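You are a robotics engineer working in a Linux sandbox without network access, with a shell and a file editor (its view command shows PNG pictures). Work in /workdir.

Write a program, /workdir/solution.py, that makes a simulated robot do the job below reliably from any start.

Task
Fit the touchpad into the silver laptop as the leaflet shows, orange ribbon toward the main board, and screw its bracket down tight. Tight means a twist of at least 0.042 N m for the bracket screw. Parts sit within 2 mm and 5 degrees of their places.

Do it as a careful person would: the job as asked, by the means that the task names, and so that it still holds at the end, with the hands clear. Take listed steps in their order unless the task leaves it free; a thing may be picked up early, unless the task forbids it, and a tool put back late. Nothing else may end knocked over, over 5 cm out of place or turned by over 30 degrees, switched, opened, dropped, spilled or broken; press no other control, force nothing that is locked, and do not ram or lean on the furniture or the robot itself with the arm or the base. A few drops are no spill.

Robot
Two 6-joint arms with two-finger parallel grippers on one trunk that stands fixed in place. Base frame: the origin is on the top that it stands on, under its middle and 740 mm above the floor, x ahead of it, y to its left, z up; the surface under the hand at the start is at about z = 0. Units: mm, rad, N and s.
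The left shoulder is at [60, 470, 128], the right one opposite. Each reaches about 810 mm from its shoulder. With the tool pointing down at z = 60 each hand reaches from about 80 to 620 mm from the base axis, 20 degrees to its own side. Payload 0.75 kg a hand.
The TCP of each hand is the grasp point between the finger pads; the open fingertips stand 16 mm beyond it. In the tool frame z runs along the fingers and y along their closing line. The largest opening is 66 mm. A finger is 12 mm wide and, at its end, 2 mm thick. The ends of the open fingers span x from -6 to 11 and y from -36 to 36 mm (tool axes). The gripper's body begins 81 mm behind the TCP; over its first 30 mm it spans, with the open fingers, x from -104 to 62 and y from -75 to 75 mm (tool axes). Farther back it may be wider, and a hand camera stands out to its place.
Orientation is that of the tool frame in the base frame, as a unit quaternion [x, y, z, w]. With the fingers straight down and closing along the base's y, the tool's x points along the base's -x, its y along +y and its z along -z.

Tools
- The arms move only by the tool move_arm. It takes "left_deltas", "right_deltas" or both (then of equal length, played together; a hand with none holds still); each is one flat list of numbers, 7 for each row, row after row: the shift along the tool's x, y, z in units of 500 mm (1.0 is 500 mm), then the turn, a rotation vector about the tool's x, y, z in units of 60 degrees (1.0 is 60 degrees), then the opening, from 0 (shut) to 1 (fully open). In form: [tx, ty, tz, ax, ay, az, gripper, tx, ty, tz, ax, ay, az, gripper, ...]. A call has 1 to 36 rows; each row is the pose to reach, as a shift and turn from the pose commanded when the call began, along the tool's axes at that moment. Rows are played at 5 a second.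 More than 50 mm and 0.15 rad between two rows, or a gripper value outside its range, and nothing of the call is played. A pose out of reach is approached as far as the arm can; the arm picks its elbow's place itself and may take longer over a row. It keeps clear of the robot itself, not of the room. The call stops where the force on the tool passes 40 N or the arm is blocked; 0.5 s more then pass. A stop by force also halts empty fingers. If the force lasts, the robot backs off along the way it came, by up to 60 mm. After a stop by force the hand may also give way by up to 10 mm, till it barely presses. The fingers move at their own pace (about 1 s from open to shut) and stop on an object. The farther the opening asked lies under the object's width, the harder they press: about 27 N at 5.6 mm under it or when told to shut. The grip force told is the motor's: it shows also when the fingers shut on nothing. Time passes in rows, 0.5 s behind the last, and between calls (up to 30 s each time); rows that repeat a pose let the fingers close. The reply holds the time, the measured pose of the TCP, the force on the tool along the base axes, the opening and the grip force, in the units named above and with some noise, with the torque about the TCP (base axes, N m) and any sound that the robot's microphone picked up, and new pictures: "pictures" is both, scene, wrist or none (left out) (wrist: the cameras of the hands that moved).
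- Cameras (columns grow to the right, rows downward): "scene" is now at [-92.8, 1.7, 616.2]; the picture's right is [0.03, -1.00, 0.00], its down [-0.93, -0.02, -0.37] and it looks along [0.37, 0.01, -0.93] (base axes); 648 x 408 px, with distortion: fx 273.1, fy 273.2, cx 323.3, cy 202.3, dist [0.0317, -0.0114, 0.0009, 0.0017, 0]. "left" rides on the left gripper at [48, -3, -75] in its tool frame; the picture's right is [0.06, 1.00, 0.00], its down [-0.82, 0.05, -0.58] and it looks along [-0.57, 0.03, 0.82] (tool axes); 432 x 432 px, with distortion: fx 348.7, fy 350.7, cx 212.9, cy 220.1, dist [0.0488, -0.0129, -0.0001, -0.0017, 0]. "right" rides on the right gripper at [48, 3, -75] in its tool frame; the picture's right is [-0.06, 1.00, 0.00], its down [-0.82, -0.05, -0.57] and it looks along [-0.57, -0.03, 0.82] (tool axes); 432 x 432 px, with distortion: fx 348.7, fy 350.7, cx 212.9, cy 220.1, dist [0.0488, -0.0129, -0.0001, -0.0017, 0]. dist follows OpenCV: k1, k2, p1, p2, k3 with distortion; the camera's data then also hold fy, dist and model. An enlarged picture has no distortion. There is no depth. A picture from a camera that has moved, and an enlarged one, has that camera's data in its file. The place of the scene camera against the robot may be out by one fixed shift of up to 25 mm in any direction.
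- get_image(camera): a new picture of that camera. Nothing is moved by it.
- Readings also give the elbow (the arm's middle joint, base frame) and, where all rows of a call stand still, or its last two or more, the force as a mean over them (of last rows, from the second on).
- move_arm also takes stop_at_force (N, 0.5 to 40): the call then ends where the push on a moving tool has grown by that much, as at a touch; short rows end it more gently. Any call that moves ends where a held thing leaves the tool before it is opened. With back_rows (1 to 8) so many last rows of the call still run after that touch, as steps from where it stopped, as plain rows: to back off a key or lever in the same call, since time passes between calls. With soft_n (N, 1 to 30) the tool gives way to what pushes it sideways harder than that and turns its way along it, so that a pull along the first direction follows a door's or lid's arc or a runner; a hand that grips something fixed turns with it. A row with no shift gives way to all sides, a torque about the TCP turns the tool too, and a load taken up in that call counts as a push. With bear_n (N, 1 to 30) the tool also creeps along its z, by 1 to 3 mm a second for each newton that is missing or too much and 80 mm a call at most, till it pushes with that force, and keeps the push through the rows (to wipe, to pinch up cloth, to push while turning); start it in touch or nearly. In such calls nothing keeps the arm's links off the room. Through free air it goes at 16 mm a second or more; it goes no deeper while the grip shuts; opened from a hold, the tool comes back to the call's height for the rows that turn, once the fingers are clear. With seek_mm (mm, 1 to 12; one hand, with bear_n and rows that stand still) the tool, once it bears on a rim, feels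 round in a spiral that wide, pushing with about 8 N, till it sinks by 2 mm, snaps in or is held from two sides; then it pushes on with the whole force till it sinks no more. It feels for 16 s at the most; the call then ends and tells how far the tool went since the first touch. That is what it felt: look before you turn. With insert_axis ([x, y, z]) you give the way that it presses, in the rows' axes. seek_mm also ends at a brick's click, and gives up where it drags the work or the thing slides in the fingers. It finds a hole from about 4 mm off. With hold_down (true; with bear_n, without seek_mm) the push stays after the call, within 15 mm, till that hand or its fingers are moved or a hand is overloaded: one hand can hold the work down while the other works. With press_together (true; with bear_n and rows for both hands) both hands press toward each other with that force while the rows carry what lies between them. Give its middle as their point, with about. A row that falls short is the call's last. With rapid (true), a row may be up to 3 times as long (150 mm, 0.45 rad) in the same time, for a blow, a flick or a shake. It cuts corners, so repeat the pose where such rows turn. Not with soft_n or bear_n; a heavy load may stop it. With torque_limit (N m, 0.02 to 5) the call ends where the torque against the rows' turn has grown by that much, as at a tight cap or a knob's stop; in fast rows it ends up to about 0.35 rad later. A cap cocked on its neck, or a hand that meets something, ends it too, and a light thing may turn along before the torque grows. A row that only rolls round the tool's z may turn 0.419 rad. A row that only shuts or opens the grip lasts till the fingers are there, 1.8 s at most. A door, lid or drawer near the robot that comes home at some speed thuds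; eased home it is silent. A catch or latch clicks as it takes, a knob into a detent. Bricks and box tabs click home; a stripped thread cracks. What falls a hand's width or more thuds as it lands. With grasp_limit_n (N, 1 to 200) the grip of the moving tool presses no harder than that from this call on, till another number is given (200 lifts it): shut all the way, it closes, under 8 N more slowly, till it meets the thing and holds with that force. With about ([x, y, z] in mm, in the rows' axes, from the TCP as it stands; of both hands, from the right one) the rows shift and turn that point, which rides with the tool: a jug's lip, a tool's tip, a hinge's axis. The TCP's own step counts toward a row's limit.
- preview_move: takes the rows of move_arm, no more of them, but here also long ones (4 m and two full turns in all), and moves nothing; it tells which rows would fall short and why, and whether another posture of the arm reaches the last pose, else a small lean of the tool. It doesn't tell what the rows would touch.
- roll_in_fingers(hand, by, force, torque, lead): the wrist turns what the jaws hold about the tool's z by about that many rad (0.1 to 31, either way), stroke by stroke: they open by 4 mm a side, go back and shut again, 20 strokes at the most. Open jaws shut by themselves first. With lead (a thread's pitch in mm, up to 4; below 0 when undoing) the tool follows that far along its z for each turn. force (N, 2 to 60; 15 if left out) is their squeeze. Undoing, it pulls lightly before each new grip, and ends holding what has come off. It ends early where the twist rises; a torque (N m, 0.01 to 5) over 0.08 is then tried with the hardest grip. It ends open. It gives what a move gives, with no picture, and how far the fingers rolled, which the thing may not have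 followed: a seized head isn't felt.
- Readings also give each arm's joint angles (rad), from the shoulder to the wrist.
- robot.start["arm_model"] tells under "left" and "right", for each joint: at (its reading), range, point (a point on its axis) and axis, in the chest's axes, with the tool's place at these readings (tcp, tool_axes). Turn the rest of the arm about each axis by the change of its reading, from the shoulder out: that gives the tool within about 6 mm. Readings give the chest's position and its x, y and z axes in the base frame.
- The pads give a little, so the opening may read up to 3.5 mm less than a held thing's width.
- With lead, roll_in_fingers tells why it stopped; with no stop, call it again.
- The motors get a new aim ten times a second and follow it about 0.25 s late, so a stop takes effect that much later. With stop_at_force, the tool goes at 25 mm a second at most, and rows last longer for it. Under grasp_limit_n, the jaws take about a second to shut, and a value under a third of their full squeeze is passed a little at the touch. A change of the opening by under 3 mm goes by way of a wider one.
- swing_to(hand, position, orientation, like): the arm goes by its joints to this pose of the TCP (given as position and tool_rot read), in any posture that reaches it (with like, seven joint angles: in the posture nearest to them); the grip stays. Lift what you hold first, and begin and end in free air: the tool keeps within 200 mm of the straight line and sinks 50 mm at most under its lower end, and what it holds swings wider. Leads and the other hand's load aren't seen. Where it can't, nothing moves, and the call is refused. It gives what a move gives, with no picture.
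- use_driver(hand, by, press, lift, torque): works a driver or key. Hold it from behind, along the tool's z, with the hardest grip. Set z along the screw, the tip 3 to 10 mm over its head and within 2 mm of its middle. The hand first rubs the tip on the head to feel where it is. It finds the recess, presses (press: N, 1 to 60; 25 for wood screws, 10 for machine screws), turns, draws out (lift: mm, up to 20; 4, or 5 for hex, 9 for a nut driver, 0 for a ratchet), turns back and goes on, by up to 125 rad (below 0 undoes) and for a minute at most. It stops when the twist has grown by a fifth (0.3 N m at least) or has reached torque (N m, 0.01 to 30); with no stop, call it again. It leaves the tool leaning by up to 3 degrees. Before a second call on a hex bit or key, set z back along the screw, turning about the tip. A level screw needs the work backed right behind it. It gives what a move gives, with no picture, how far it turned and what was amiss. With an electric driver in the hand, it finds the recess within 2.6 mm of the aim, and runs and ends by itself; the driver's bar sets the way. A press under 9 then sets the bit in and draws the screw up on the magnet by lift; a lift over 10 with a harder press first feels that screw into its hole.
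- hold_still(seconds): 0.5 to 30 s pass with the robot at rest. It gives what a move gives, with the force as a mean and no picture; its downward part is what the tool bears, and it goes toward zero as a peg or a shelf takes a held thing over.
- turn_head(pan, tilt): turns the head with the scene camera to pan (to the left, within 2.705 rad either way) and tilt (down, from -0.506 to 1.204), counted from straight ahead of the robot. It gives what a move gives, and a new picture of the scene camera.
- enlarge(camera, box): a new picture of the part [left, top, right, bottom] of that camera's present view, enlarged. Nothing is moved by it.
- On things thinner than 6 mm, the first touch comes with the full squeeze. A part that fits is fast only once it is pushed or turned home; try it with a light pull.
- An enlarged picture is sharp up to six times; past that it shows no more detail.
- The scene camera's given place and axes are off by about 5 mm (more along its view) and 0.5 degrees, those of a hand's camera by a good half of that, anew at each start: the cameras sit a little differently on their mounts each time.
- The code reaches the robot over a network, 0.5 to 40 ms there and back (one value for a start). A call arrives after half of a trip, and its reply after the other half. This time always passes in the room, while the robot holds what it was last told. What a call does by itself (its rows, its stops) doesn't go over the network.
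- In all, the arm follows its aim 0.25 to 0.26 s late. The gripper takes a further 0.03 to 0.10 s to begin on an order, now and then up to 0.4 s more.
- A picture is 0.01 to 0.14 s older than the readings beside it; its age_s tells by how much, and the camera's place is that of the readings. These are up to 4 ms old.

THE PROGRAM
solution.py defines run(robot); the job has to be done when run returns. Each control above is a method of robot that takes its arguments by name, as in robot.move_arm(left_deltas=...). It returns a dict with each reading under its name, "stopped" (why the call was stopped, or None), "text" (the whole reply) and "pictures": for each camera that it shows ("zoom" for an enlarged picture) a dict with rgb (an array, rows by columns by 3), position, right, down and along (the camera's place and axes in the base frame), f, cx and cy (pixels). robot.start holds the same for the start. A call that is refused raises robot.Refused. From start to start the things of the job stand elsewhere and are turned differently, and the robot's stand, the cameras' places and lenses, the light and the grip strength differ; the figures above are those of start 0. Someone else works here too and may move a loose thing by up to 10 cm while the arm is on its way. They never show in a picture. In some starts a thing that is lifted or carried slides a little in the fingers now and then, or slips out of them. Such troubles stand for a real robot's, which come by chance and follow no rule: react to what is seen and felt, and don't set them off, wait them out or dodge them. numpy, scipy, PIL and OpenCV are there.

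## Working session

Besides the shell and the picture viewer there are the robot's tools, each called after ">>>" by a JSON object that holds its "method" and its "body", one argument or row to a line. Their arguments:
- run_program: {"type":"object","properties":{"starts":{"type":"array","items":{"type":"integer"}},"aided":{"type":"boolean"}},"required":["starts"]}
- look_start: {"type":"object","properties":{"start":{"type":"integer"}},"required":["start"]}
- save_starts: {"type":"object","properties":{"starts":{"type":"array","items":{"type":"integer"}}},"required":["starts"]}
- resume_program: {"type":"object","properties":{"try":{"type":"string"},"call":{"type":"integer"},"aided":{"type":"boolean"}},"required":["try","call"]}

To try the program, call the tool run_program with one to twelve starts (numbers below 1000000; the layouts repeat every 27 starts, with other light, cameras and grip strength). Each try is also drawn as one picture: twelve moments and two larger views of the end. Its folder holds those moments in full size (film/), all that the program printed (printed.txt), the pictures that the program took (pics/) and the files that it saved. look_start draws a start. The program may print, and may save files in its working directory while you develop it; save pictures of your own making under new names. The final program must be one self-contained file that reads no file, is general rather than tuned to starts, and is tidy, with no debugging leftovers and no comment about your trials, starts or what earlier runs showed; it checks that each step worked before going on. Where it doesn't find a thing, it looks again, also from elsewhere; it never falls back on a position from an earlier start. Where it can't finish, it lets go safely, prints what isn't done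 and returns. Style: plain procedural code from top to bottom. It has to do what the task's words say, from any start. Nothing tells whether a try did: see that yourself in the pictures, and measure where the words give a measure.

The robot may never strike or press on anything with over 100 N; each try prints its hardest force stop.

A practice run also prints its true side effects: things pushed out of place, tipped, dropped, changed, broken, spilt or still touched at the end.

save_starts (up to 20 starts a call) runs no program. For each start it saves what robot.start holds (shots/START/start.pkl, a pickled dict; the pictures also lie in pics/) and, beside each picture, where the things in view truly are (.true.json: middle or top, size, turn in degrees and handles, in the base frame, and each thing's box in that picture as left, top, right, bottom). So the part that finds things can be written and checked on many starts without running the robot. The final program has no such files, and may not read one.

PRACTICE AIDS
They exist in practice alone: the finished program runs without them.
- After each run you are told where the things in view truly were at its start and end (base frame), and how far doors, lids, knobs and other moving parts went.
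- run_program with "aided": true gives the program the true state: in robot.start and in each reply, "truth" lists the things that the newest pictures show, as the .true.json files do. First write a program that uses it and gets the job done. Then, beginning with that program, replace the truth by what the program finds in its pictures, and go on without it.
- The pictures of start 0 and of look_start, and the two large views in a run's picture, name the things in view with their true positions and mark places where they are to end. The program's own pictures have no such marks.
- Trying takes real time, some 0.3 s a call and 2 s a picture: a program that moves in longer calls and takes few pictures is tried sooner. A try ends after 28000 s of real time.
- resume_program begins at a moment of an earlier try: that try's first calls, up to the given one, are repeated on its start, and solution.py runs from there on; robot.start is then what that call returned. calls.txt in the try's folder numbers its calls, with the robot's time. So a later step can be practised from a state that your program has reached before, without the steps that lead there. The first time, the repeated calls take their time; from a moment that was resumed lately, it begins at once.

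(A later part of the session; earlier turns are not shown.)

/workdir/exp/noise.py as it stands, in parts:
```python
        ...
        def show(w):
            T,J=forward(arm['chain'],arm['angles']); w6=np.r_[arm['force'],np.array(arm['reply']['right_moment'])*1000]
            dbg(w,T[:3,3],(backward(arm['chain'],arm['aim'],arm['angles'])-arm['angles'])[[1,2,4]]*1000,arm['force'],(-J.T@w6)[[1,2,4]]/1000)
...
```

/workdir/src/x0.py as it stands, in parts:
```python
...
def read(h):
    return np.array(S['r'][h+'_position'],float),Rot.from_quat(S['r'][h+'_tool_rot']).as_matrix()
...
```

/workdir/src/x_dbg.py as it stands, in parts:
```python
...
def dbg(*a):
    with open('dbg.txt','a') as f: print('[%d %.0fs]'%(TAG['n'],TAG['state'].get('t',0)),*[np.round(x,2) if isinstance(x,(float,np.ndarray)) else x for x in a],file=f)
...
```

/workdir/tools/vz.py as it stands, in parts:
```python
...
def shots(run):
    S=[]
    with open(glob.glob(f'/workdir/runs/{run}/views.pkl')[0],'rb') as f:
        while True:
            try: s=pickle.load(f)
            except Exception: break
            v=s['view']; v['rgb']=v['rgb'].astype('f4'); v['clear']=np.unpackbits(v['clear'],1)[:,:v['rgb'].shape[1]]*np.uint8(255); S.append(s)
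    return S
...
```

```bash
cd /workdir; cat src/h_travel.py src/i_parts.py src/k_driver.py src/x_dbg.py; cat d.sh v.sh t.sh s.sh build.sh; ls; ls -d runs/* tries/* 2>/dev/null | tail -30
```

```text
# ---------------------------------------------------------------- getting to a thing


def driver_gap(job, arm, T):
    """How far the hand at pose T stays from the screwdriver in its stand."""
    if arm["holds"] is job["driver"]:
        return np.inf
    half = arm["opening"] / 2
    hand = [((-13, -half - 14, -30), (15, half + 14, 0)), ((-27, -half - 36, -96), (25, half + 36, -30)),
            ((-25, -75, -250), (25, 75, -96)), ((-104, -24, -250), (62, 24, -80))]
    axis = apply(inv(T) @ job["stand"]["pose"], np.outer(np.linspace(0, DRIVER_LENGTH, 18), (0, 0, 1)))
    return min(np.linalg.norm(axis - np.clip(axis, *corners), axis=1).min() for corners in hand) - 10


def in_reach(arm, T):
    """A pose, drawn toward the shoulder if the arm would have to stretch for it."""
    excess = apart(T, pose(arm["chain"]["points"][0] + arm["offset"][8:])) + 0.4 * T[2, 3] - 610
    return pose(-max(0, excess) * at(yaw=bearing(arm, T))[:3, 0]) @ T


def route(job, arm, goal, height, detour):
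    """The corners of a way up and across to a pose, as much higher as the screwdriver needs, and poses along it."""
    start, end = (in_reach(arm, raised(T, height)) for T in (tip(arm), goal))
    corners = [start, at(detour) @ start, at(detour) @ end, end]
    poses = [T for A, B in zip(corners, corners[1:]) for T in line_of_poses(arm, A, B, 100)]
    if height < 175 and min(driver_gap(job, arm, T) for T in poses) < 25:
        return route(job, arm, goal, height + 20, detour)
    return corners, poses


def travel(job, arm, goal, height=50):
    """Goes up, across and down to a pose, by a detour to the front where the robot's own body is in the way."""
    for detour in (0, 40, 80, 120, 0):
        corners, poses = route(job, arm, goal, height, detour)
        if apart(tip(arm), goal) < 30 or reaches(arm, poses[::len(poses) // 16 + 1]):
            break
        dbg('DETOUR', detour, tip(arm)[:3, 3], goal[:3, 3])  # DBG
    for T in corners + [goal]:
        if norm(gap(tip(arm), T) * np.repeat([1, 100], 3)) > 3:
            move(arm, T)
            need(not arm["reply"]["stopped"] and apart(tip(arm), T) < 20, f"the {arm['hand']} arm was stopped")


def clear_hands(job):
    """Takes both arms out of the head camera's view and out of each other's way."""
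    for arm, side in ((job["left"], 1), (job["right"], -1)):
        home = over(at(290, 300 * side, 260), yaw=-0.6 * side)
        if norm(gap(tip(arm), home)[:3]) > 20:
            move(arm, raised(tip(arm), 180))
            travel(job, arm, home, 180)


def find(job, thing):
    clear_hands(job)
    need(survey(job["robot"], thing), f"the {thing['name']} was not found")


def expect(job, thing, seen):
    """If a hand's camera has not seen a thing, searches the table for it, so that the step can begin anew."""
    if not seen:
        find(job, thing)
        raise Trouble(f"the hand's camera did not see what it expected at the {thing['name']}")


def reach_for(job, arm, thing, grasps, height, aside=0):
    """Brings the hand to a height above a thing, and follows the thing if it is no longer where it was.

    grasps(arm, thing) lists poses of the hand in the thing's frame; gives the first that the arm has room for,
    there and also aside along the thing."""
    for _ in range(4):
        before = thing["pose"]
        for grasp in grasps(arm, thing):
            way_down = [at(z=z) @ before @ grasp for z in (height, height / 2, 0)]
            clear = thing is job["stand"] or min(driver_gap(job, arm, T) for T in way_down) > 12
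            if clear and reaches(arm, way_down + [at(z=z) @ before @ at(aside) @ grasp for z in (20, 0)]):
                break
        else:
            raise Trouble(f"the {thing['name']} lies where the arm can't take it")
        dbg('grasp', thing['name'], (before @ grasp)[:3, 3], angles_for(arm, before @ grasp, arm['angles'])[5], tilt_of(grasp))  # DBG
        travel(job, arm, way_down[0])
        view = look(arm)
        if not locate(thing, view, 15, 0.1) and not locate(thing, view, 120, np.pi, heights=(-8, 0, 8)):
            find(job, thing)
        elif apart(before, thing["pose"]) < 15 and norm(gap(before, thing["pose"])[3:]) < 0.15:
            return grasp
    raise Trouble(f"the hand's camera did not find the {thing['name']}")


def calibrate(job, arm):
    """Learns the arm's offsets and its camera's place from views of the laptop and of its own fingertips."""
    seat = job["seat"]
    side, yaw = (1, np.pi) if arm["hand"] == "right" else (-1, 0)
    arm["opening"] = OPEN
    travel(job, arm, over(seat["pose"], 20 * side, 0, 120, yaw), 190)
    expect(job, seat, sight(arm, seat, look(arm), 75, 0.2))
    arm["opening"] = 58
    travel(job, arm, over(seat["pose"], 105 * side, 8, 17, yaw))
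    need(find_fingers(arm), f"the {arm['hand']} hand's camera did not find its fingers")
    arm["offset_spread"] += np.diag(np.square([0.003] * 8 + [4] * 3))
    sight(arm, seat, look(arm), 8)
    arm["opening"] = OPEN
    move(arm, over(seat["pose"], 30 * side, 0, 50, yaw))
    expect(job, seat, sight(arm, seat, look(arm), 8))


# ---------------------------------------------------------------- the touchpad and the bracket


def part_grasps(arm, part):
    """Across the part: at its middle if possible, else toward its far end, with the hand leaning outward."""
    return [over(at(), shift, 0, -part["depth"], 0, lean)
            for shift, lean in ((3.7, 0), (14, 0), (24, 0), (14, 0.2), (24, 0.2), (30, 0.35), (30, 0.5))]


def take_part(job, part):
    arm = job["left"]
    arm["opening"] = OPEN
    grasp = reach_for(job, arm, part, part_grasps, 80)
    for height, speed in ((22, 150), (0, 30)):
        move(arm, part["pose"] @ at(z=height) @ grasp, speed)
        need(locate(part, look(arm), 4), f"the {part['name']} was gone when the hand came down")
    settle(arm, part["pose"] @ grasp, (1.3, 1.3, 0.7), 0.02, tries=8)
    grab(arm, part)
    part["outline"] = part["later_outline"]
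    lift(arm, 25, 60)


def check_part(job, part):
    """Looks at a part in the laptop. Tells whether it lies flat in its place."""
    arm, seat = job["left"], job["seat"]
    arm["opening"] = OPEN
    move(arm, over(seat["pose"], -30, 0, 50))
    view = look(arm)
    laptop = dict(seat, outline=part["around"])
    need(locate(part, view, 8, 0.1), f"the {part['name']} was not seen in the laptop")
    need(locate(laptop, view, 4, slack=[20, 20, 0.5, 0.003, 0.003, 0.02]), "the laptop was not seen")
    miss = gap(at(z=part["top"]), inv(laptop["pose"]) @ part["pose"])
    dbg('PLACED', part['name'], miss * DEG, tr(part['name'], 'laptop'))  # DBG
    return norm(miss[:2]) < 1.5 and abs(miss[2]) < 2.0 and np.abs(miss[3:]).max() < 0.02


def fit_part(job, part):
    arm, seat = job["left"], job["seat"]
    if not arm["holds"]:
        take_part(job, part)
    for height in (18, 9):
        goal = seat["pose"] @ at(z=part["top"] + height) @ inv(part["held"])
        travel(job, arm, goal, 45 if apart(tip(arm), goal) > 15 else 0)
        view = look(arm)
        need(locate_in_hand(arm, view, 15), f"the {part['name']} was not seen in the fingers")
        hide(view, apply(part["pose"], part["body"]), 3)
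        expect(job, seat, locate(seat, view, 4, slack=[20, 20, 0.3, 0.003, 0.003, 0.01]))
        seat["pose"] = level(seat["pose"], seat["z"])
    goal = seat["pose"] @ at(z=part["top"]) @ inv(part["held"])
    settle(arm, at(z=7) @ goal, (0.5, 0.5, 1.5), 0.012, part["held"][:3, 3])
    for height in (3, 0, -0.7):
        move(arm, at(z=height) @ goal, 10)
        dbg('lower', height, gap(goal, tip(arm)) * DEG, arm['force'])  # DBG
    need(min(apart(goal, tip(arm)), gap(goal, tip(arm))[2]) < 1.6, f"the {part['name']} came down beside its place")
    release(arm, part["width"] + 9)
    lift(arm, 25)
    need(check_part(job, part), f"the {part['name']} does not lie flat in its place")
    seat["outline"] = part["around"]


# ---------------------------------------------------------------- the screwdriver

TIGHT = 0.08  # N m at the wrist: the 0.042 asked for, and room for the joint's friction and side forces on the bit.
PRESS = 9.0
BIT = at(z=-DRIVER_LENGTH)
PALM = 92.5


def driver_grasps(arm, stand):
    """From above, with the fingers closing toward the shoulder: the way that the hand gives when its palm lands."""
    yaws = bearing(arm, stand["pose"]) - yaw_of(stand["pose"]) + np.array([1.6, -1.6, 2.4, 0])
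    return [over(at(), 0, 0, DRIVER_LENGTH - PALM, yaw) for yaw in yaws]


def sight_driver(job, radius):
    driver = job["driver"]
    view = look(job["right"], apply(driver["pose"], box(14, 14, -90, 4)))
    need(locate(driver, view, radius), "the screwdriver was not seen in its stand")


def take_driver(job):
    """Takes it with its cap against the palm, so that it neither slides nor swings when it is pressed."""
    arm, driver, stand = job["right"], job["driver"], job["stand"]
    arm["opening"] = 44
    grasp = reach_for(job, arm, stand, driver_grasps, PALM + 25)
    yaw = yaw_of(stand["pose"] @ grasp) + np.pi
    driver.update(pose=at(*stand["pose"][:3, 3], yaw) @ inv(BIT), outline=driver_outline, cell=0.6)
    for radius, height in ((8, 42), (3, 8)):
        sight_driver(job, radius)
        goal = over(at(*driver["pose"][:3, 3], yaw), z=-PALM)
        move(arm, at(z=height) @ goal, 60)
    settle(arm, at(z=5) @ goal, (0.45, 0.45, 1.5), 0.008, (0, 0, -PALM), 12)
    for push in (0, 2, 4, 6):
        move(arm, at(z=-push) @ goal, 15, learn=False)
        dbg('palm', push, gap(goal, tip(arm)) * DEG, arm['force'])  # DBG
        if gap(goal, tip(arm))[2] + push > 1.5:
            break
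    grab(arm, driver)
    driver.update(held=over(at(z=-PALM)), outline=collar_outline, cell=1.0)
    move(arm, at(z=TUBE_TOP + 25) @ goal, 40, learn=False)


def look_past_bit(arm):
    """A view of the screwdriver's collar and bit, and of what lies under them."""
    return look(arm, apply(tip(arm) @ arm["holds"]["held"] @ BIT, box(12, 12, -16, 64)), fingers=True)


def follow_collar(arm, view):
    """Swings the screwdriver about its cap to where its collar is seen. Tells whether it has stayed nearly still."""
    before = end_in_hand(arm)
    seen = locate_in_hand(arm, view, slack=[0.01, 0.01, 0.01, 0.1, 0.1, 0.001])
    dbg('bit', (arm["holds"]['held'] @ BIT)[:3, 3], arm["holds"]['held'][:3, 3], seen)  # DBG
    return seen and apart(before, end_in_hand(arm)) < 0.7


def follow_bit(arm, view, radius, share):
    """Swings the screwdriver about its collar to where its bit is seen. Tells whether it was seen."""
    driver, fits = arm["holds"], []
    for yaw in np.arange(6) * np.pi / 12:
        bit = make_thing("bit", bit_outline, 0, 0, 0, 0.12, [3, 3, 0.01, 0.02, 0.02, 0.15], share)
        bit["pose"] = driver["pose"] @ BIT @ at(yaw=yaw)
        if locate(bit, view, radius):
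            fits.append(bit)
    if fits:
        x, y, _ = apply(inv(driver["pose"] @ BIT), max(fits, key=lambda bit: bit["share"])["pose"][:3, 3])
        collar = BIT @ at(z=54)
        driver["held"] = driver["held"] @ collar @ pose(turn=(y / 54, -x / 54, 0)) @ inv(collar)
    return bool(fits)


def find_bit(job):
    """Measures where the bit is in the hand. It is shiny, and shows well only against the laptop's plain floor."""
    arm, driver = job["right"], job["driver"]
    held = driver["held"]
    for distance, turn in ((85, 2.0), (95, 0.7), (85, -0.7), (110, -2.0), (110, STROKE)):
        goal = over_post(job, (distance, 0), 30) @ at(yaw=turn - STROKE) @ inv(end_in_hand(arm))
        travel(job, arm, goal, goal[2, 3])
        view = look_past_bit(arm)
        for radius, share in ((16, 0.6), (3, 0.88)):
            follow_collar(arm, view)
            found = follow_bit(arm, view, radius, share)
        if found:
            dbg('FOUND BIT', 1.0, (driver['held'] @ BIT)[:3, 3], driver['held'][:3, 3])  # DBG
            return
        driver["held"] = held
    raise Trouble("the screwdriver's bit was not seen")


def hover(arm, place):
    """The hand's pose with the bit over a place, just far enough aside for the camera to see past it."""
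    return place @ at(3, 0, 13) @ inv(end_in_hand(arm))


def sight_under_bit(arm, thing, radius):
    """Brings the bit over a thing and locates that. Gives the view, or None."""
    for aside in ((0, 0), (4, 0), (2, 6), (2, -6)):
        move(arm, hover(arm, thing["pose"] @ at(*aside)), learn=False)
        view = look_past_bit(arm)
        need(follow_collar(arm, view), "the screwdriver slid in the fingers")
        hide(view, apply(arm["holds"]["pose"] @ BIT, round_body(BLADE + SHAFT)))
        if locate(thing, view, radius):
            return view
    return None


def stow_driver(job):
    arm, driver, stand, socket = job["right"], job["driver"], job["stand"], job["socket"]
    top = at(z=TUBE_TOP, yaw=bearing(arm, stand["pose"]) + 1.6)
    for height, radius in ((45, 110), (0, 8)):
        goal = at(z=height) @ hover(arm, at(*stand["pose"][:3, 3]) @ top)
        travel(job, arm, goal, goal[2, 3])
        expect(job, stand, locate(stand, look(arm), radius))
    socket["pose"] = at(*stand["pose"][:3, 3]) @ top
    view = sight_under_bit(arm, socket, 4)
    expect(job, stand, view)
    end = end_in_hand(arm)
    mouth = along_sight(socket["pose"], view, feel(arm, beside(job, socket["pose"], 7), end))
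    need(sink(arm, mouth, end, 2, 2.5, spiral(1.5)), "the screwdriver did not go into its stand")
    goal = at(z=-TUBE_TOP) @ mouth @ inv(driver["held"] @ BIT)
    for height in (34, 28, 1):
        move(arm, at(z=height) @ goal, 20, learn=False)
        dbg('lower', height, gap(goal, tip(arm)) * DEG, arm['force'])  # DBG
        need(gap(goal, tip(arm))[2] < height + 5, "the screwdriver did not go into its stand")
    release(arm, 44)
    driver.update(outline=driver_outline, cell=0.6)
    move(arm, at(z=PALM + 25) @ goal, 60)
    sight_driver(job, 6)


def ready_driver(job):
    """Has the screwdriver in hand and its bit measured. If it has slid far, it is put back and taken anew."""
    arm = job["right"]
    for last in (False, False, True):
        if not arm["holds"]:
            take_driver(job)
        find_bit(job)
        if last or (apart(end_in_hand(arm), at()) < 3 and abs(job["driver"]["held"][0, 3]) < 1.3):
            return
        dbg('RESEAT')  # DBG
        stow_driver(job)


def feel_twist(arm):
    """The twist (N m) that the resting wrist bears. Single readings are noisy, so it is their mean."""
    return np.mean([arm["robot"].hold_still(seconds=0.5)[arm["hand"] + "_moment"][2] for _ in range(8)])


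def turn_screw(arm, slowly):
    """Turns through the wrist's stroke. Tells whether the screw ran "free", was "stiff" or got "tight".

    Once the screw resists, it is turned in small steps, until it has borne the full twist over three of them."""
    step, limit = (0.1, 0.085) if slowly else (0.41, 0.04)
    roll(arm, STROKE, step, torque_limit=limit)
    if "torque" not in (arm["reply"]["stopped"] or ""):
        return "free"
    dbg('turned', arm['angles'][5], arm['force'], near('screw', tip(arm)))  # DBG
    press(arm, PRESS + 3)
    twists = [0, 0]
    for angle in np.arange(arm["angles"][5], STROKE, 0.25)[1:9]:
        roll(arm, angle, 0.1)
        twists.append(feel_twist(arm))
        dbg('twist', arm['angles'][5], '%.3f' % twists[-1], 8, arm['force'], near('screw', tip(arm)))  # DBG
        if min(twists[-1], np.mean(twists[-3:])) > TIGHT:
            print(f"A screw is tight: the wrist bears a twist of {np.mean(twists[-3:]):.2f} N m.")
            return "tight"
    return "stiff"


def in_head(arm, head, floor, play):
    end = tip(arm) @ end_in_hand(arm)
    dbg('pressed', gap(head, end)[:3], arm['force'], tilt_of(tip(arm)) * 57.3)  # DBG
    return apart(head, end) < play and end[2, 3] > max(floor, head[2, 3] - 3.8)


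def drive_screw(job, post):
    """Runs a screw down stroke by stroke, its last turn slowly, until it is tight."""
    arm, head, bracket, heights = job["right"], job["head"], job["bracket"], job["heights"]
    ready_driver(job)
    head["pose"], floor = over_post(job, post, heights[post]), None
    travel(job, arm, hover(arm, head["pose"]), 0)
    for _ in range(12):
        view = sight_under_bit(arm, head, 7)
        expect(job, bracket, view)
        bracket["pose"][:2, 3] += gap(over_post(job, post, 0), head["pose"])[:2]
        end = end_in_hand(arm)
        if floor is None:
            floor = feel(arm, beside(job, level(head["pose"], bracket["z"]), 9), end)
            top = feel(arm, beside(job, along_sight(head["pose"], view, floor + heights[post]), 2.4), end)
            need(SEATED - 1.3 < top - floor < STARTED + 1, "the bit did not feel the screw's head")
            heights[post] = max(SEATED - 0.3, top - floor)
        head["pose"] = along_sight(head["pose"], view, floor + heights[post])
        need(sink(arm, head["pose"], end, 0.4, 1.5, spiral(0.7)), "the bit did not go into the screw's head")
        press(arm, PRESS)
        need(in_head(arm, head["pose"], floor, 1.6), "the bit did not go into the screw's head")
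        state = turn_screw(arm, heights[post] < SEATED + 0.6)
        dbg('STROKE', heights[post], gap(head['pose'], tip(arm) @ end)[:2], (tip(arm) @ end)[2, 3] - floor, arm['force'], tilt_of(tip(arm)) * 57.3, arm['angles'][5], state, arm['reply']['right_moment'][2], arm['width'], near('screw', head['pose']))  # DBG
        stayed_in = in_head(arm, head["pose"], floor, 3.2 if state == "tight" else 1.6)
        lift(arm, 18, learn=False)
        need(stayed_in, "the bit came out of the screw's head")
        if state == "tight":
            return
        if state == "stiff":
            floor = None
        roll(arm, -STROKE)
        heights[post] = max(SEATED, heights[post] - PITCH * STROKE / np.pi)
    raise Trouble("a screw does not get tight")


def put_driver_back(job):
    if not job["right"]["holds"]:
        return sight_driver(job, 12)
    find_bit(job)
    stow_driver(job)


import pickle as _pk, time as _tm
TAG={'tag':None,'n':0,'t0':_tm.time(),'state':{},'arms':{}}
class Spy:
    def __init__(s,robot):
        s._r=robot; s.start=robot.start; s.Refused=robot.Refused; s._log('start',{},robot.start)
    def _log(s,name,kw,r):
        TAG['state'].update({k:v for k,v in r.items() if k not in('pictures','truth','text','arm_model')})
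        if 'truth' in r: TAG['truth']=r['truth']
        d=dict(r); d['what']=('zoom '+kw['camera']) if name=='enlarge' else name; d['kw']=kw; d['tag']=TAG['tag']; d['state']=dict(TAG['state']); d['n']=TAG['n']; d.setdefault('pictures',{})
        d['arms']={h:{k:v for k,v in a.items() if k not in('robot','reply','lens','holds')} for h,a in TAG['arms'].items()}
        d['holds']={h:a['holds'] and a['holds']['name'] for h,a in TAG['arms'].items()}
        if TAG.get('job'): d['job']={k:{a:b for a,b in t.items() if a not in('outline','later_outline','around','information','body')} if isinstance(t,dict) else t for k,t in TAG['job'].items() if k not in('robot','left','right')}
        if name=='enlarge': d['pictures']={}
        if name=='start' and 'first' in TAG: d['first']=TAG['first']
        for k,t in (TAG.get('job') or {}).items():
            if isinstance(t,dict) and isinstance(t.get('outline'),np.ndarray) and TAG.setdefault('outl',{}).get(k) is not t['outline']:
                TAG['outl'][k]=t['outline']; d.setdefault('outl',{})[k]=t['outline']
        d['real']=_tm.time()-TAG['t0']
        with open('log.pkl','ab') as f: _pk.dump(d,f)
    def __getattr__(s,name):
        def call(**kw):
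            r=getattr(s._r,name)(**kw); TAG['n']+=1; s._log(name,kw,r); return r
        return call
def dbg(*a):
    with open('dbg.txt','a') as f: print('[%d %.0fs]'%(TAG['n'],TAG['state'].get('t',0)),*[np.round(x,2) if isinstance(x,(float,np.ndarray)) else x for x in a],file=f)
np.set_printoptions(suppress=True,linewidth=200)
DEG=np.array([1,1,1,57.3,57.3,57.3])
_make_arm=make_arm
def make_arm(robot,hand):
    a=_make_arm(robot,hand); TAG['arms'][hand]=a; return a

def shot(name,view,items,k=2):
    TAG['shots']=TAG.get('shots',0)+1
    with open('views.pkl','ab') as f: _pk.dump(dict(n=TAG['n'],name=name,view=dict(view,rgb=view['rgb'].round().astype('u1'),clear=np.packbits(view['clear']>0,1)),items=items),f)
def truth(name):
    return [t for t in TAG.get('truth',[]) if t['name']==name]
def near(name,T):
    L=[t for t in TAG.get('truth',[]) if t['name'].endswith(name)]
    L=sorted(L,key=lambda t:np.hypot(*(np.array(t['centre'][:2])+TAG['job']['right']['offset'][8:10]-T[:2,3])))[:1]
    return ' '.join('%s y%d t%d'%([round(v) for v in t['centre']],t['yaw'],t['tilt']) for t in L)
#!/bin/bash
# d.sh RUN FROMCALL WIDTH [TOCALL]
awk -v n=${2:-0} -v m=${4:-99999} '{x=substr($1,2)+0} x>=n && x<=m' /workdir/runs/$1/dbg.txt | grep -v '   after\| tile ' | sed "s/\.0\b//g; s/  */ /g; s/\[ /[/g; s/ \]/]/g; s/\b0\././g" | cut -c1-${3:-200}
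#!/bin/bash
# v.sh RUN SLICE COLS
cd /workdir; python3 - <<F
from tools.vz import *
S=shots('$1'); S=${2:-S}; show(S,${3:-4},${4:-1},gamma=.7)
F
#!/bin/bash
# t.sh RUNNO : troubles of each start
cd /workdir; for d in $(ls -d runs/$1_start* | sort -V); do grep 'TROUBLE' $d/dbg.txt | sed 's/TROUBLE //' | cut -c1-130 | uniq -f2 -c | sed "s/^ */${d#*start} /"; done
#!/bin/bash
# s.sh RUNGLOB : strokes in brief
cd /workdir; python3 - "$@" <<'E'
import glob,re,sys
for d in sorted(sum((glob.glob('runs/'+a) for a in sys.argv[1:]),[]),key=lambda s:int(re.findall(r'start(\d+)',s)[0])):
    L=open(d+'/dbg.txt').read().split('\n'); o=''; on=False; taps=0; last=None; pr=None
    for l in L:
        v=[float(x) for x in re.findall(r'-?\d+\.\d*',l)]
        if 'FOUND BIT' in l: on=True; o+='\n  %s F(%.1f,%.1f c%.1f)'%(l.split()[0][1:],v[1],v[2],v[4]); last=v[1]; taps=0
        elif not on: continue
        elif ' tap ' in l: taps+=1
        elif '] bit ' in l:
            if abs(v[0]-last)>.4: o+=' <%s x%.1f>'%(l.split()[0][1:],v[0])
            last=v[0]
        elif 'pressed' in l: pr=v
        elif 'STROKE' in l:
            w=l.split(']')[3].split(); a=float(w[1])
            o+=' %d%s'%(taps,{'tight':'T','stiff':'S'}.get(w[2],'+')); taps=0; pr=None
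            if (v[1]**2+v[2]**2)**.5>1.3 and a>-2.6: o+='!%.1f'%(v[1]**2+v[2]**2)**.5
        elif 'TROUBLE' in l: o+=' TROUBLE:'+l.split('TROUBLE')[1][12:50]
        elif 'RESEAT' in l: o+=' RESEAT'
    print(d[5:],o)
E
#!/bin/bash
# build.sh [extra.py]: debugging build
cd /workdir; cat src/[a-w]_*.py src/x_dbg.py src/x_exp.py $1 > solution.py; python3 tools/undef.py solution.py
__pycache__
build.sh
d.sh
exp
final.sh
old
p.sh
pics
q.sh
rs.sh
runs
s.sh
shots
solution.py
src
start0
t.sh
tools
v.sh
runs/081_start90
runs/081_start91
runs/082_start100
runs/082_start101
runs/082_start81
runs/082_start87
runs/082_start92
runs/082_start93
runs/082_start94
runs/082_start95
runs/082_start96
runs/082_start97
runs/082_start98
runs/082_start99
runs/083_start102
runs/083_start103
runs/083_start104
runs/083_start105
runs/083_start106
runs/083_start107
runs/083_start108
runs/083_start109
runs/083_start110
runs/083_start111
runs/083_start112
runs/083_start113
runs/084_start111
runs/085_start111
runs/086_start111
runs/087_start111
```

```bash
cd /workdir; cp old/final_083.py solution.py; ./d.sh 084_start111 200 190 300 | head -90
```

```text
[205 207s] locate screw rack .52 .99 [.68 -.97 .75 -.01 -.07 -.28] @ [95.94 -258.16 8.79]
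[208 209s] locate screw rack .27 1 [-.3 .93 -1. -.02 .04 .08] @ [95.64 -257.22 7.8]
[208 209s] locate screw's head .69 1 [. -.01 -. -. . .] @ [88.27 -243. 16.73]
[209 212s] tap -4 [.31 1.62 4.05] 3.8 .18
[210 214s] tap 1 [1.97 -.57 .06] 6.1 .33
[211 217s] tap 1.54 [.58 -.6 .] 10.9 .24
[213 221s] tap -1.5 [-.64 -.21 1.48] 3.8 .13
[221 226s] locate screw .83 1 [. .35 -.02 -. -. .] @ [88.29 -242.59 16.59]
[222 227s] pinch 5.7 [.11 -.21 -.26] t0 [80, -246, 15] y-62 t0
[228 237s] locate screw 1 1 [-.22 -.33 . . .01 -.] @ [157.27 -35.34 38.15]
[228 237s] held [1.5 -. -2.78] [148, -36, 36] y93 t1
[228 237s] locate hole .78 .75 [-.43 .95 -.01 . -. -.] @ [162.56 -27.67 14.59]
[229 240s] tap -4 [-1.44 -.08 4.89] 2.9 .25
[230 242s] tap -4 [.31 -.36 4.43] 3 .35
[231 245s] tap 1 [.51 .23 -1.07] 3.5 .18
[232 248s] tap 2.67 [.42 -.2 -1.36] 8.4 .26
[233 250s] tap 2.96 [.07 -.11 -1.29] 9.9 .08
[234 252s] tap 1.9 [-. -.13 -2.1] 6.8 .24
[234 252s] sunk [-. -.13 -2.1] [153, -28, 17] y90 t0
[235 254s] pressed [-.02 -.07 -2.19] -1.3 [153, -28, 17] y90 t0
[237 254s] locate screw 1 .97 [-.02 -.03 . . . -.] @ [162.23 -28.06 19.31]
[237 254s] held [1.46 -.01 -2.79] [153, -28, 17] y90 t0
[238 262s] rolled [1.07 .61 -.6] 5.3 [153, -28, 17] y-169 t0
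[241 265s] SHORT LIFT 15 5.79
[242 266s] STEP check screw 2 255
[245 272s] locate bracket .35 .94 [-.31 1.23 -.02 .24 .01 .1] @ [148.75 30.64 14.58]
[245 272s] locate screw's head .75 .97 [.08 .05 -.01 . . -.] @ [162.86 -27.31 20.29]
[245 272s] STARTED [.08 .05] [153, -28, 17] y-169 t0
[245 272s] STEP set screw 3 260
[246 272s] grasp screw rack [103.5 -269.6 13.43] .06 0
[252 278s] locate screw rack .63 .99 [.45 -1.01 1.2 -.05 -.08 -.06] @ [96.08 -258.23 9.]
[255 280s] locate screw rack .3 1 [-.2 1.09 -.59 -.02 .11 .01] @ [95.88 -257.14 8.4]
[255 280s] locate screw's head .72 1 [-. -. -. -. . .] @ [103.32 -271.49 17.09]
[256 283s] tap -4 [.59 -.07 4.1] 3.6 .13
[257 285s] tap 1 [-.47 -.98 -.54] 10.3 .25
[258 288s] tap 2.14 [-.02 -.68 -.67] 15.6 .22
[259 290s] tap 2.27 [-.08 .14 -.57] 20.2 .1
[261 294s] tap -1.5 [.41 -.03 1.15] 3.8 .18
[267 298s] locate screw .83 1 [.03 .14 -.01 -. -. .] @ [103.41 -271.15 16.61]
[268 299s] pinch 5.7 [-.28 .13 -.03] t0 [95, -274, 15] y-63 t0
[274 310s] locate screw 1 1 [-.13 -.22 . . .01 -.] @ [156.84 81.17 36.91]
[274 310s] held [2.03 -. -3.02] [147, 82, 34] y100 t2
[274 310s] locate hole .73 .85 [.03 -1.85 -.01 . -. .] @ [162.84 86.79 14.59]
[275 312s] tap -4 [-1.64 -.09 5.33] -1.2 .85
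[276 315s] tap -4 [-.23 .07 3.38] -.8 .69
[277 318s] tap 1 [.27 .25 -.75] -.6 .27
[278 320s] tap 2.35 [.21 -.39 -.59] 0 .1
[279 323s] tap 2.19 [.46 .04 -.58] 2 .2
[280 325s] tap 1.9 [-.55 -.42 -2.09] -1.6 .23
[280 325s] sunk [-.55 -.42 -2.09] [153, 87, 17] y101 t0
[281 326s] pressed [-.54 -.4 -2.22] -.6 [153, 87, 17] y101 t0
[283 327s] locate screw 1 1 [.01 .03 -. . . -.] @ [162.19 86.31 19.97]
[283 327s] held [2.06 -.01 -3.02] [153, 87, 17] y101 t0
[284 335s] rolled [1.47 .41 -.77] 5.7 [153, 87, 17] y-158 t0
[287 338s] STEP check screw 3 345
[290 344s] locate bracket .23 .89 [-.23 -1.52 -.65 -.33 -.11 -.77] @ [148.52 29.13 13.95]
[290 344s] locate screw's head .73 .87 [-.24 .23 -. . -. -.] @ [163.11 87.16 20.3]
[290 344s] STARTED [-.24 .23] [153, 87, 17] y-158 t0
[290 344s] STEP set screw 4 352
[291 344s] grasp screw rack [118.75 -298.18 13.81] .06 0
[298 352s] locate screw rack .56 .99 [.39 -1.23 .9 .05 -.02 -.1] @ [96.26 -258.37 9.31]
```

```bash
cd /workdir; ./d.sh 087_start111 0 170 | head -50; cat tools/resume.py; cat tools/vz.py
```

```text
[227 282s] AT [155.16 -36.58 33.2] .5 [.3 2.4 2.4] [147, -35, 37] y76 t1 [162.99 -28.62 14.6]
[231 285s] locate screw 1 .62 [-1.29 -2. .01 . . -.] @ [157.17 -38.08 34.58]
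[231 285s] held [-.38 -. -3.05] [149, -36, 36] y75 t1
[231 285s] locate hole .78 .9 [-.35 .95 -.01 . -. -.] @ [162.63 -27.67 14.59]
[232 288s] tap -4 [-.65 -1.36 4.27] 2.7 .39
[233 290s] tap 1 [.1 -.14 .26] 3 .3
[234 293s] tap 1.34 [.04 .43 -.45] 4 .17
[235 295s] tap 2.05 [.03 .49 -1.75] 3.4 .17
[236 298s] tap 3.35 [-.1 -.44 -2.47] 3.7 .07
[237 300s] tap 4.07 [.47 -.52 -4.3] 3.1 .13
[238 303s] tap 5.9 [.32 -.43 -5.04] 7.5 .28
[239 306s] tap 6.64 [.56 .71 -4.93] 8 .21
[240 308s] tap 1.9 [-.24 .05 -.04] 8.8 .23
[241 311s] tap 1.9 [.31 .35 .01] 8.3 .19
[242 313s] tap -14 [.01 .76 11.91] -1.8 .13
[244 314s] locate screw 1 .78 [-.75 -1.15 . . .01 -.] @ [157.59 -34.79 34.8]
[244 314s] held [-1.76 -.01 -3.05] [149, -33, 36] y76 t2
[244 314s] locate hole .77 .88 [.27 . -.01 . -. -.] @ [162.9 -27.67 14.58]
[245 316s] tap 1.9 [-.91 .42 -.15] 7.7 .19
[246 319s] tap 1.9 [-.07 1.05 .09] 10.1 .19
[247 322s] tap -14 [.96 -.32 9.96] -4.1 .35
[249 322s] locate screw 1 .78 [-.01 -. . . .01 -.] @ [159.53 -34.6 32.93]
[249 322s] held [-1.76 -.01 -3.05] [152, -33, 34] y76 t2
[249 322s] locate hole .79 .83 [-.01 -.07 -.01 . -. -.] @ [162.89 -27.73 14.57]
[250 325s] tap 1.9 [-.73 -.47 -.1] 8.6 .17
[251 327s] tap 1.9 [-.6 -.08 .04] 7.1 .19
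[252 330s] tap -14 [1.25 -.95 11.87] -3.6 .3
[254 330s] locate screw 1 .84 [-.01 -. . . .01 -.] @ [159.78 -35.21 34.88]
[254 330s] held [-1.77 -.01 -3.05] [152, -33, 36] y76 t2
[254 330s] locate hole .8 .81 [-.05 .02 -.01 . -. -.] @ [162.84 -27.71 14.56]
[255 333s] tap 1.9 [.11 -.02 .19] 6.7 .29
[256 336s] tap 1.9 [.55 -.36 -.09] 5.7 .1
[257 338s] tap -14 [1.36 .43 12.09] -4 .13
[259 339s] locate screw 1 .81 [-. . . . .01 -.] @ [159.87 -33.89 35.04]
[259 339s] held [-1.76 -.02 -3.05] [152, -32, 36] y76 t2
[259 339s] locate hole .8 .77 [-.13 -.24 -.01 . -. -.] @ [162.71 -27.95 14.55]
[260 341s] tap 1.9 [-.05 -.32 .11] 8.4 .36
[261 344s] tap 1.9 [1. -.49 .12] 7.5 .13
[262 346s] tap -14 [.6 -.08 11.56] -3.3 .17
[264 347s] locate screw 1 .84 [-. . . . .01 -.] @ [159.01 -34.63 34.53]
[264 347s] held [-1.76 -.02 -3.05] [151, -33, 35] y76 t2
[264 347s] locate hole .79 .94 [.07 -.01 -.01 . -. -.] @ [162.78 -27.96 14.54]
[265 350s] tap 1.9 [.53 .79 -.23] 8.7 .38
[266 352s] tap 1.9 [-.23 -.25 -.11] 10.5 .05
[267 355s] tap -14 [1.03 -.03 10.88] -4.3 .05
[269 356s] locate screw 1 .81 [-.11 -.16 . . .01 -.] @ [159.41 -34.82 33.82]
[269 356s] held [-1.95 -.03 -3.05] [151, -33, 35] y76 t3
[269 356s] locate hole .8 .77 [-.23 .44 . -. -. -.] @ [162.55 -27.52 14.54]
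[270 358s] tap 1.9 [1.16 .02 -.02] 7.5 .34
[271 361s] tap 1.9 [-1.15 .16 .02] 7.7 .29
import sys,base64,zlib
sys.path.insert(0,'/workdir')
from tools.lg import *
L=load(sys.argv[1]); n=int(sys.argv[2])
i=[k for k,l in enumerate(L) if l['n']==n][-1]
nx=L[min(i+1,len(L)-1)]
st=L[0].get('first') or {k:v for k,v in L[0].items() if k not in('truth','arms','state','holds')}
st=dict(st,pictures={c:dict(p,rgb=np.zeros(p['rgb'].shape,'u1')) for c,p in st['pictures'].items()})
outl={}
for l in L[:i+2]: outl.update(l.get('outl',{}))
blob=base64.b64encode(zlib.compress(pickle.dumps((st,nx['arms'],nx['holds'],nx['job'],L[i]['state'],outl)))).decode()
print(f'''
def resume(robot):
    import base64,zlib
    st,arms,holds,things,state,outl=_pk.loads(zlib.decompress(base64.b64decode("{blob}")))
    TAG['n']={n}; TAG['first']=st; TAG['state']=dict(state)
    robot=Spy(robot); robot.start=st
    job=make_job(robot); TAG['job']=job
    for k,t in things.items():
        if isinstance(t,dict) and k in job: job[k].update(t)
        else: job[k]=t
    for k,o in outl.items(): job[k]['outline']=o
    for h,a in arms.items():
        job[h].update(a,reply=dict(state,text='',stopped=None))
        job[h]['holds']=next((t for t in job.values() if isinstance(t,dict) and holds[h] and t.get('name')==holds[h]),None)
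    return job
''')
from tools.lg import *
def dbg(*a): pass
def shot(*a,**k): pass
DEG=np.array([1,1,1,57.3,57.3,57.3]); TAG={}
for f in sorted(glob.glob('/workdir/src/[a-w]_*.py')): exec(compile(open(f).read(),f,'exec'))
def campose(p):
    T=np.eye(4); U,_,V=np.linalg.svd(np.c_[p['right'],p['down'],p['along']]); T[:3,:3]=U@V; T[:3,3]=p['position']; return T
def draw(view,items,k=2,raw=None):
    im=np.clip(view['rgb'][:,:,::-1] if raw is None else raw[:,:,::-1],0,255).astype('u1').copy()
    e=cv2.morphologyEx(view['clear'],cv2.MORPH_GRADIENT,np.ones((2,2),'u1'))>0; im[e]=(255,128,0)
    im=cv2.resize(im,None,fx=k,fy=k,interpolation=cv2.INTER_CUBIC)
    for o,T in items:
        _,px,n,d,s=lay_out(view,o,T)
        for p,ok,dd in zip(px,s,d):
            if abs(p).max()<5000: cv2.circle(im,tuple(int(v) for v in (((p+.5)*k-.5)*8).round()),8,((0,0,255) if dd<1 else (0,255,255)) if ok else (255,0,255),-1,cv2.LINE_AA,3)
    return im
from scipy.optimize import least_squares
def bundle(views,Ts,build,par,free,rounds=3,span=3,slack=[30]*3+[.2]*3,priors=None,reach=0.5,minshare=.5):
    par=dict(par)
    for r in range(rounds):
        H=np.zeros((len(free),)*2); g=np.zeros(len(free)); allr=[]
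        for i,v in enumerate(views):
            vs=v if isinstance(v,list) else [v]
            pr=None if priors is None else priors[i]
            Ts[i],sh,_=fit([(v,build(par,v)) for v in vs],Ts[i],slack,reach,pr)
            if sh<minshare: continue
            A=[np.zeros((6,len(free)))];B=[np.diag(2/np.array(slack))];R=[np.zeros(6) if pr is None else 2*gap(np.eye(4),inv(Ts[i])@pr)/slack]
            for v in vs:
                o=build(par,v); os_=[build({**par,k:par[k]+1e-4},v) for k in free]
                pts,px,n,d,s=lay_out(v,o,Ts[i])
                sc=v['f']/np.median(project(v,apply(Ts[i],pts))[1])
                off=find_edges(v,px,n,o[:,9:12],max(span,span*sc/6)); ok=s&np.isfinite(off)&(d<2.5)
                sg=np.hypot(max(.35,.04*sc)*span/3,d)[ok]; res=off[ok]/sg; w=1/np.sqrt(1+(res/2)**2)/sg
                def dv(P,T): return ((project(v,apply(T,P))[0]-px)*n).sum(1)[ok]
                A.append(np.array([dv(pts+(q[:,:3]-o[:,:3] if len(q)==len(o) else 0),Ts[i])/1e-4 for q in os_]).T*w[:,None])
                B.append(np.array([dv(pts,Ts[i]@pose(e[:3],e[3:]))/1e-5 for e in np.eye(6)*1e-5]).T*w[:,None]); R.append(off[ok]*w); allr.append(off[ok])
            A,B,R=np.vstack(A),np.vstack(B),np.concatenate(R)
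            Q=np.linalg.qr(B)[0]; A-=Q@(Q.T@A); H+=A.T@A; g+=A.T@R
        H+=np.eye(len(free)); dlt=np.linalg.solve(H,g)
        for k,x in zip(free,dlt): par[k]+=x
    sd=np.sqrt(np.diag(np.linalg.inv(H)))
    print('mad px %.3f'%np.median(np.abs(np.concatenate(allr))),' '.join(f'{k}={par[k]:.2f}({s:.2f})' for k,s in zip(free,sd)))
    return par
def tool(s,h):
    return pose(s[h+'_position'],Rot.from_quat(s[h+'_tool_rot']).as_rotvec())
def fuse(ch,s,h):
    q=np.array(s[h+'_joint angles'])[JOINTS]; T,J=forward(ch,q); w=1/np.array([.06]*3+[.0008]*3)
    A=np.vstack([J*w[:,None],np.eye(6)/.0006]); return q+np.linalg.lstsq(A,np.r_[gap(T,tool(s,h))*w,np.zeros(6)],rcond=None)[0],J,q
def table(L,ch,h):
    D=[]
    for l in L:
        if h+'_position' not in l: continue
        q,J,qr=fuse(ch,l,h); C=np.eye(4);C[:3,3],C[:3,:3]=l['cmd'][h]; qc=backward(ch,C,q)
        D.append((np.full(6,l['t']),qc,q,J.T@np.r_[np.array(l[h+'_wrist_force'])/1000,l[h+'_moment']],qr))
    return np.array(D)

def shots(run):
    S=[]
    with open(glob.glob(f'/workdir/runs/{run}/views.pkl')[0],'rb') as f:
        while True:
            try: s=pickle.load(f)
            except Exception: break
            v=s['view']; v['rgb']=v['rgb'].astype('f4'); v['clear']=np.unpackbits(v['clear'],1)[:,:v['rgb'].shape[1]]*np.uint8(255); S.append(s)
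    return S
def show(S,cols=4,k=1,out='/tmp/a.png',marks=True,gamma=1):
    ims=[]
    for s in S:
        im=draw(s['view'],s['items'] if marks else [],k,255*(s['view']['rgb']/255)**gamma); cv2.putText(im,f"{s['n']} {s['name']}",(4,16),0,.55,(0,255,255),1); ims.append(im)
    mont(ims,out,cols)
import re
def notes(l):
    return [x for x in l.get('text','').split('\n') if not re.match(r'(t:|left_|right_|chest|head pan|left joints allow|right joints allow)',x) and x.strip()]
def trace(run,h,a,b,point=(0,0,0)):
    L=load(run)
    for i in range(a,min(b+1,len(L)-1)):
        l=L[i]
        if l['what']!='move_arm' or h+'_deltas' not in l['kw']: continue
        A=L[i+1]['arms'][h]; A0=l['arms'][h]; T=tip(A)
        print(l['n'],l['t'],len(l['kw'][h+'_deltas'])//7,np.round(apply(T,point),2),'tilt',np.round(T[:2,2]*57.3,2),'dq',np.round((A['angles']-A0['angles'])*1000,1),'lag',np.round((backward(A['chain'],A['aim'],A['angles'])-A['angles'])*1000,1)[:5],'m',np.round(A0['lag'][:4].ravel()*1000,1))
```

```bash
cd /workdir; python3 - <<'E'
import glob,re,numpy as np
rows=[]
for d in sorted(glob.glob('runs/*')):
    try: L=open(d+'/dbg.txt').read().split('\n')
    except Exception: continue
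    held=[];pin=None
    for l in L:
        v=[float(x) for x in re.findall(r'-?\d+\.\d*',l)]
        if '] pinch ' in l and len(v)>=4: pin=v; held=[]
        elif '] held ' in l and pin and len(v)>=3: held.append(v[0])
        elif '] pressed ' in l and pin and held and len(v)==4:
            rows.append((d[5:],l.split()[0],2-pin[1],held[0],held[-1],v[3],v[2],len(held),l.split()[-1])); pin=None
print(len(rows), len({r[0] for r in rows}))
A=np.array([r[2:8] for r in rows])
print('dx first',np.percentile(A[:,1]-A[:,0],[0,1,5,50,95,99,100]).round(2))
print('top',np.percentile(A[:,3],[0,1,5,50,95,99,100]).round(2))
for r in rows:
    if abs(r[3]-r[2])>1.0 or r[5]<-2 or r[5]>2.5 or r[7]>2: print(*[round(x,2) if isinstance(x,float) else x for x in r])
E
ls runs | wc -l; df -h /workdir | tail -1
```

```text
339 86
dx first [-2.67 -0.94 -0.67 -0.31  0.1   0.22  1.14]
top [-3.07 -1.72 -1.24 -0.21  0.82  1.56  2.61]
062_start34 [202 2.17 3.31 3.31 1.89 -1.82 1 t0
062_start34 [365 3.93 2.87 2.87 -0.96 -2.21 1 t0
066_start46 [363 2.51 2.08 2.08 -2.04 -2.42 1 t0
066_start46 [420 2.85 2.18 2.18 -2.06 -2.36 1 t0
073_start68 [221 1.06 0.7 0.7 2.61 -3.53 1 t1
073_start70 [208 3.01 2.87 2.91 0.19 -2.0 3 t0
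073_start70 [342 4.05 2.79 2.79 1.3 -1.88 1 t0
082_start101 [369 2.53 2.42 0.62 -0.14 -2.77 3 t0
082_start92 [253 2.39 -0.28 -0.28 0.96 -2.02 1 t0
082_start97 [323 1.91 1.23 1.23 -3.07 -1.14 1 t1
233
/dev/vda        252G   24G   58G  30% /
```

```bash
cd /workdir; python3 - <<'E'
from tools.vz import *
A=[s for s in shots('084_start111') if s['name']=='screw' and s['n'] in (228,)]
B=[s for s in shots('087_start111') if s['name']=='screw' and s['n'] in (231,244)]
print([s['n'] for s in A+B])
B=[B[[s['n'] for s in B].index(n)] for n in (231,244)]
show(A+B,3,1,gamma=.6,marks=False)
E
```

```text
[228, 231, 244]
```

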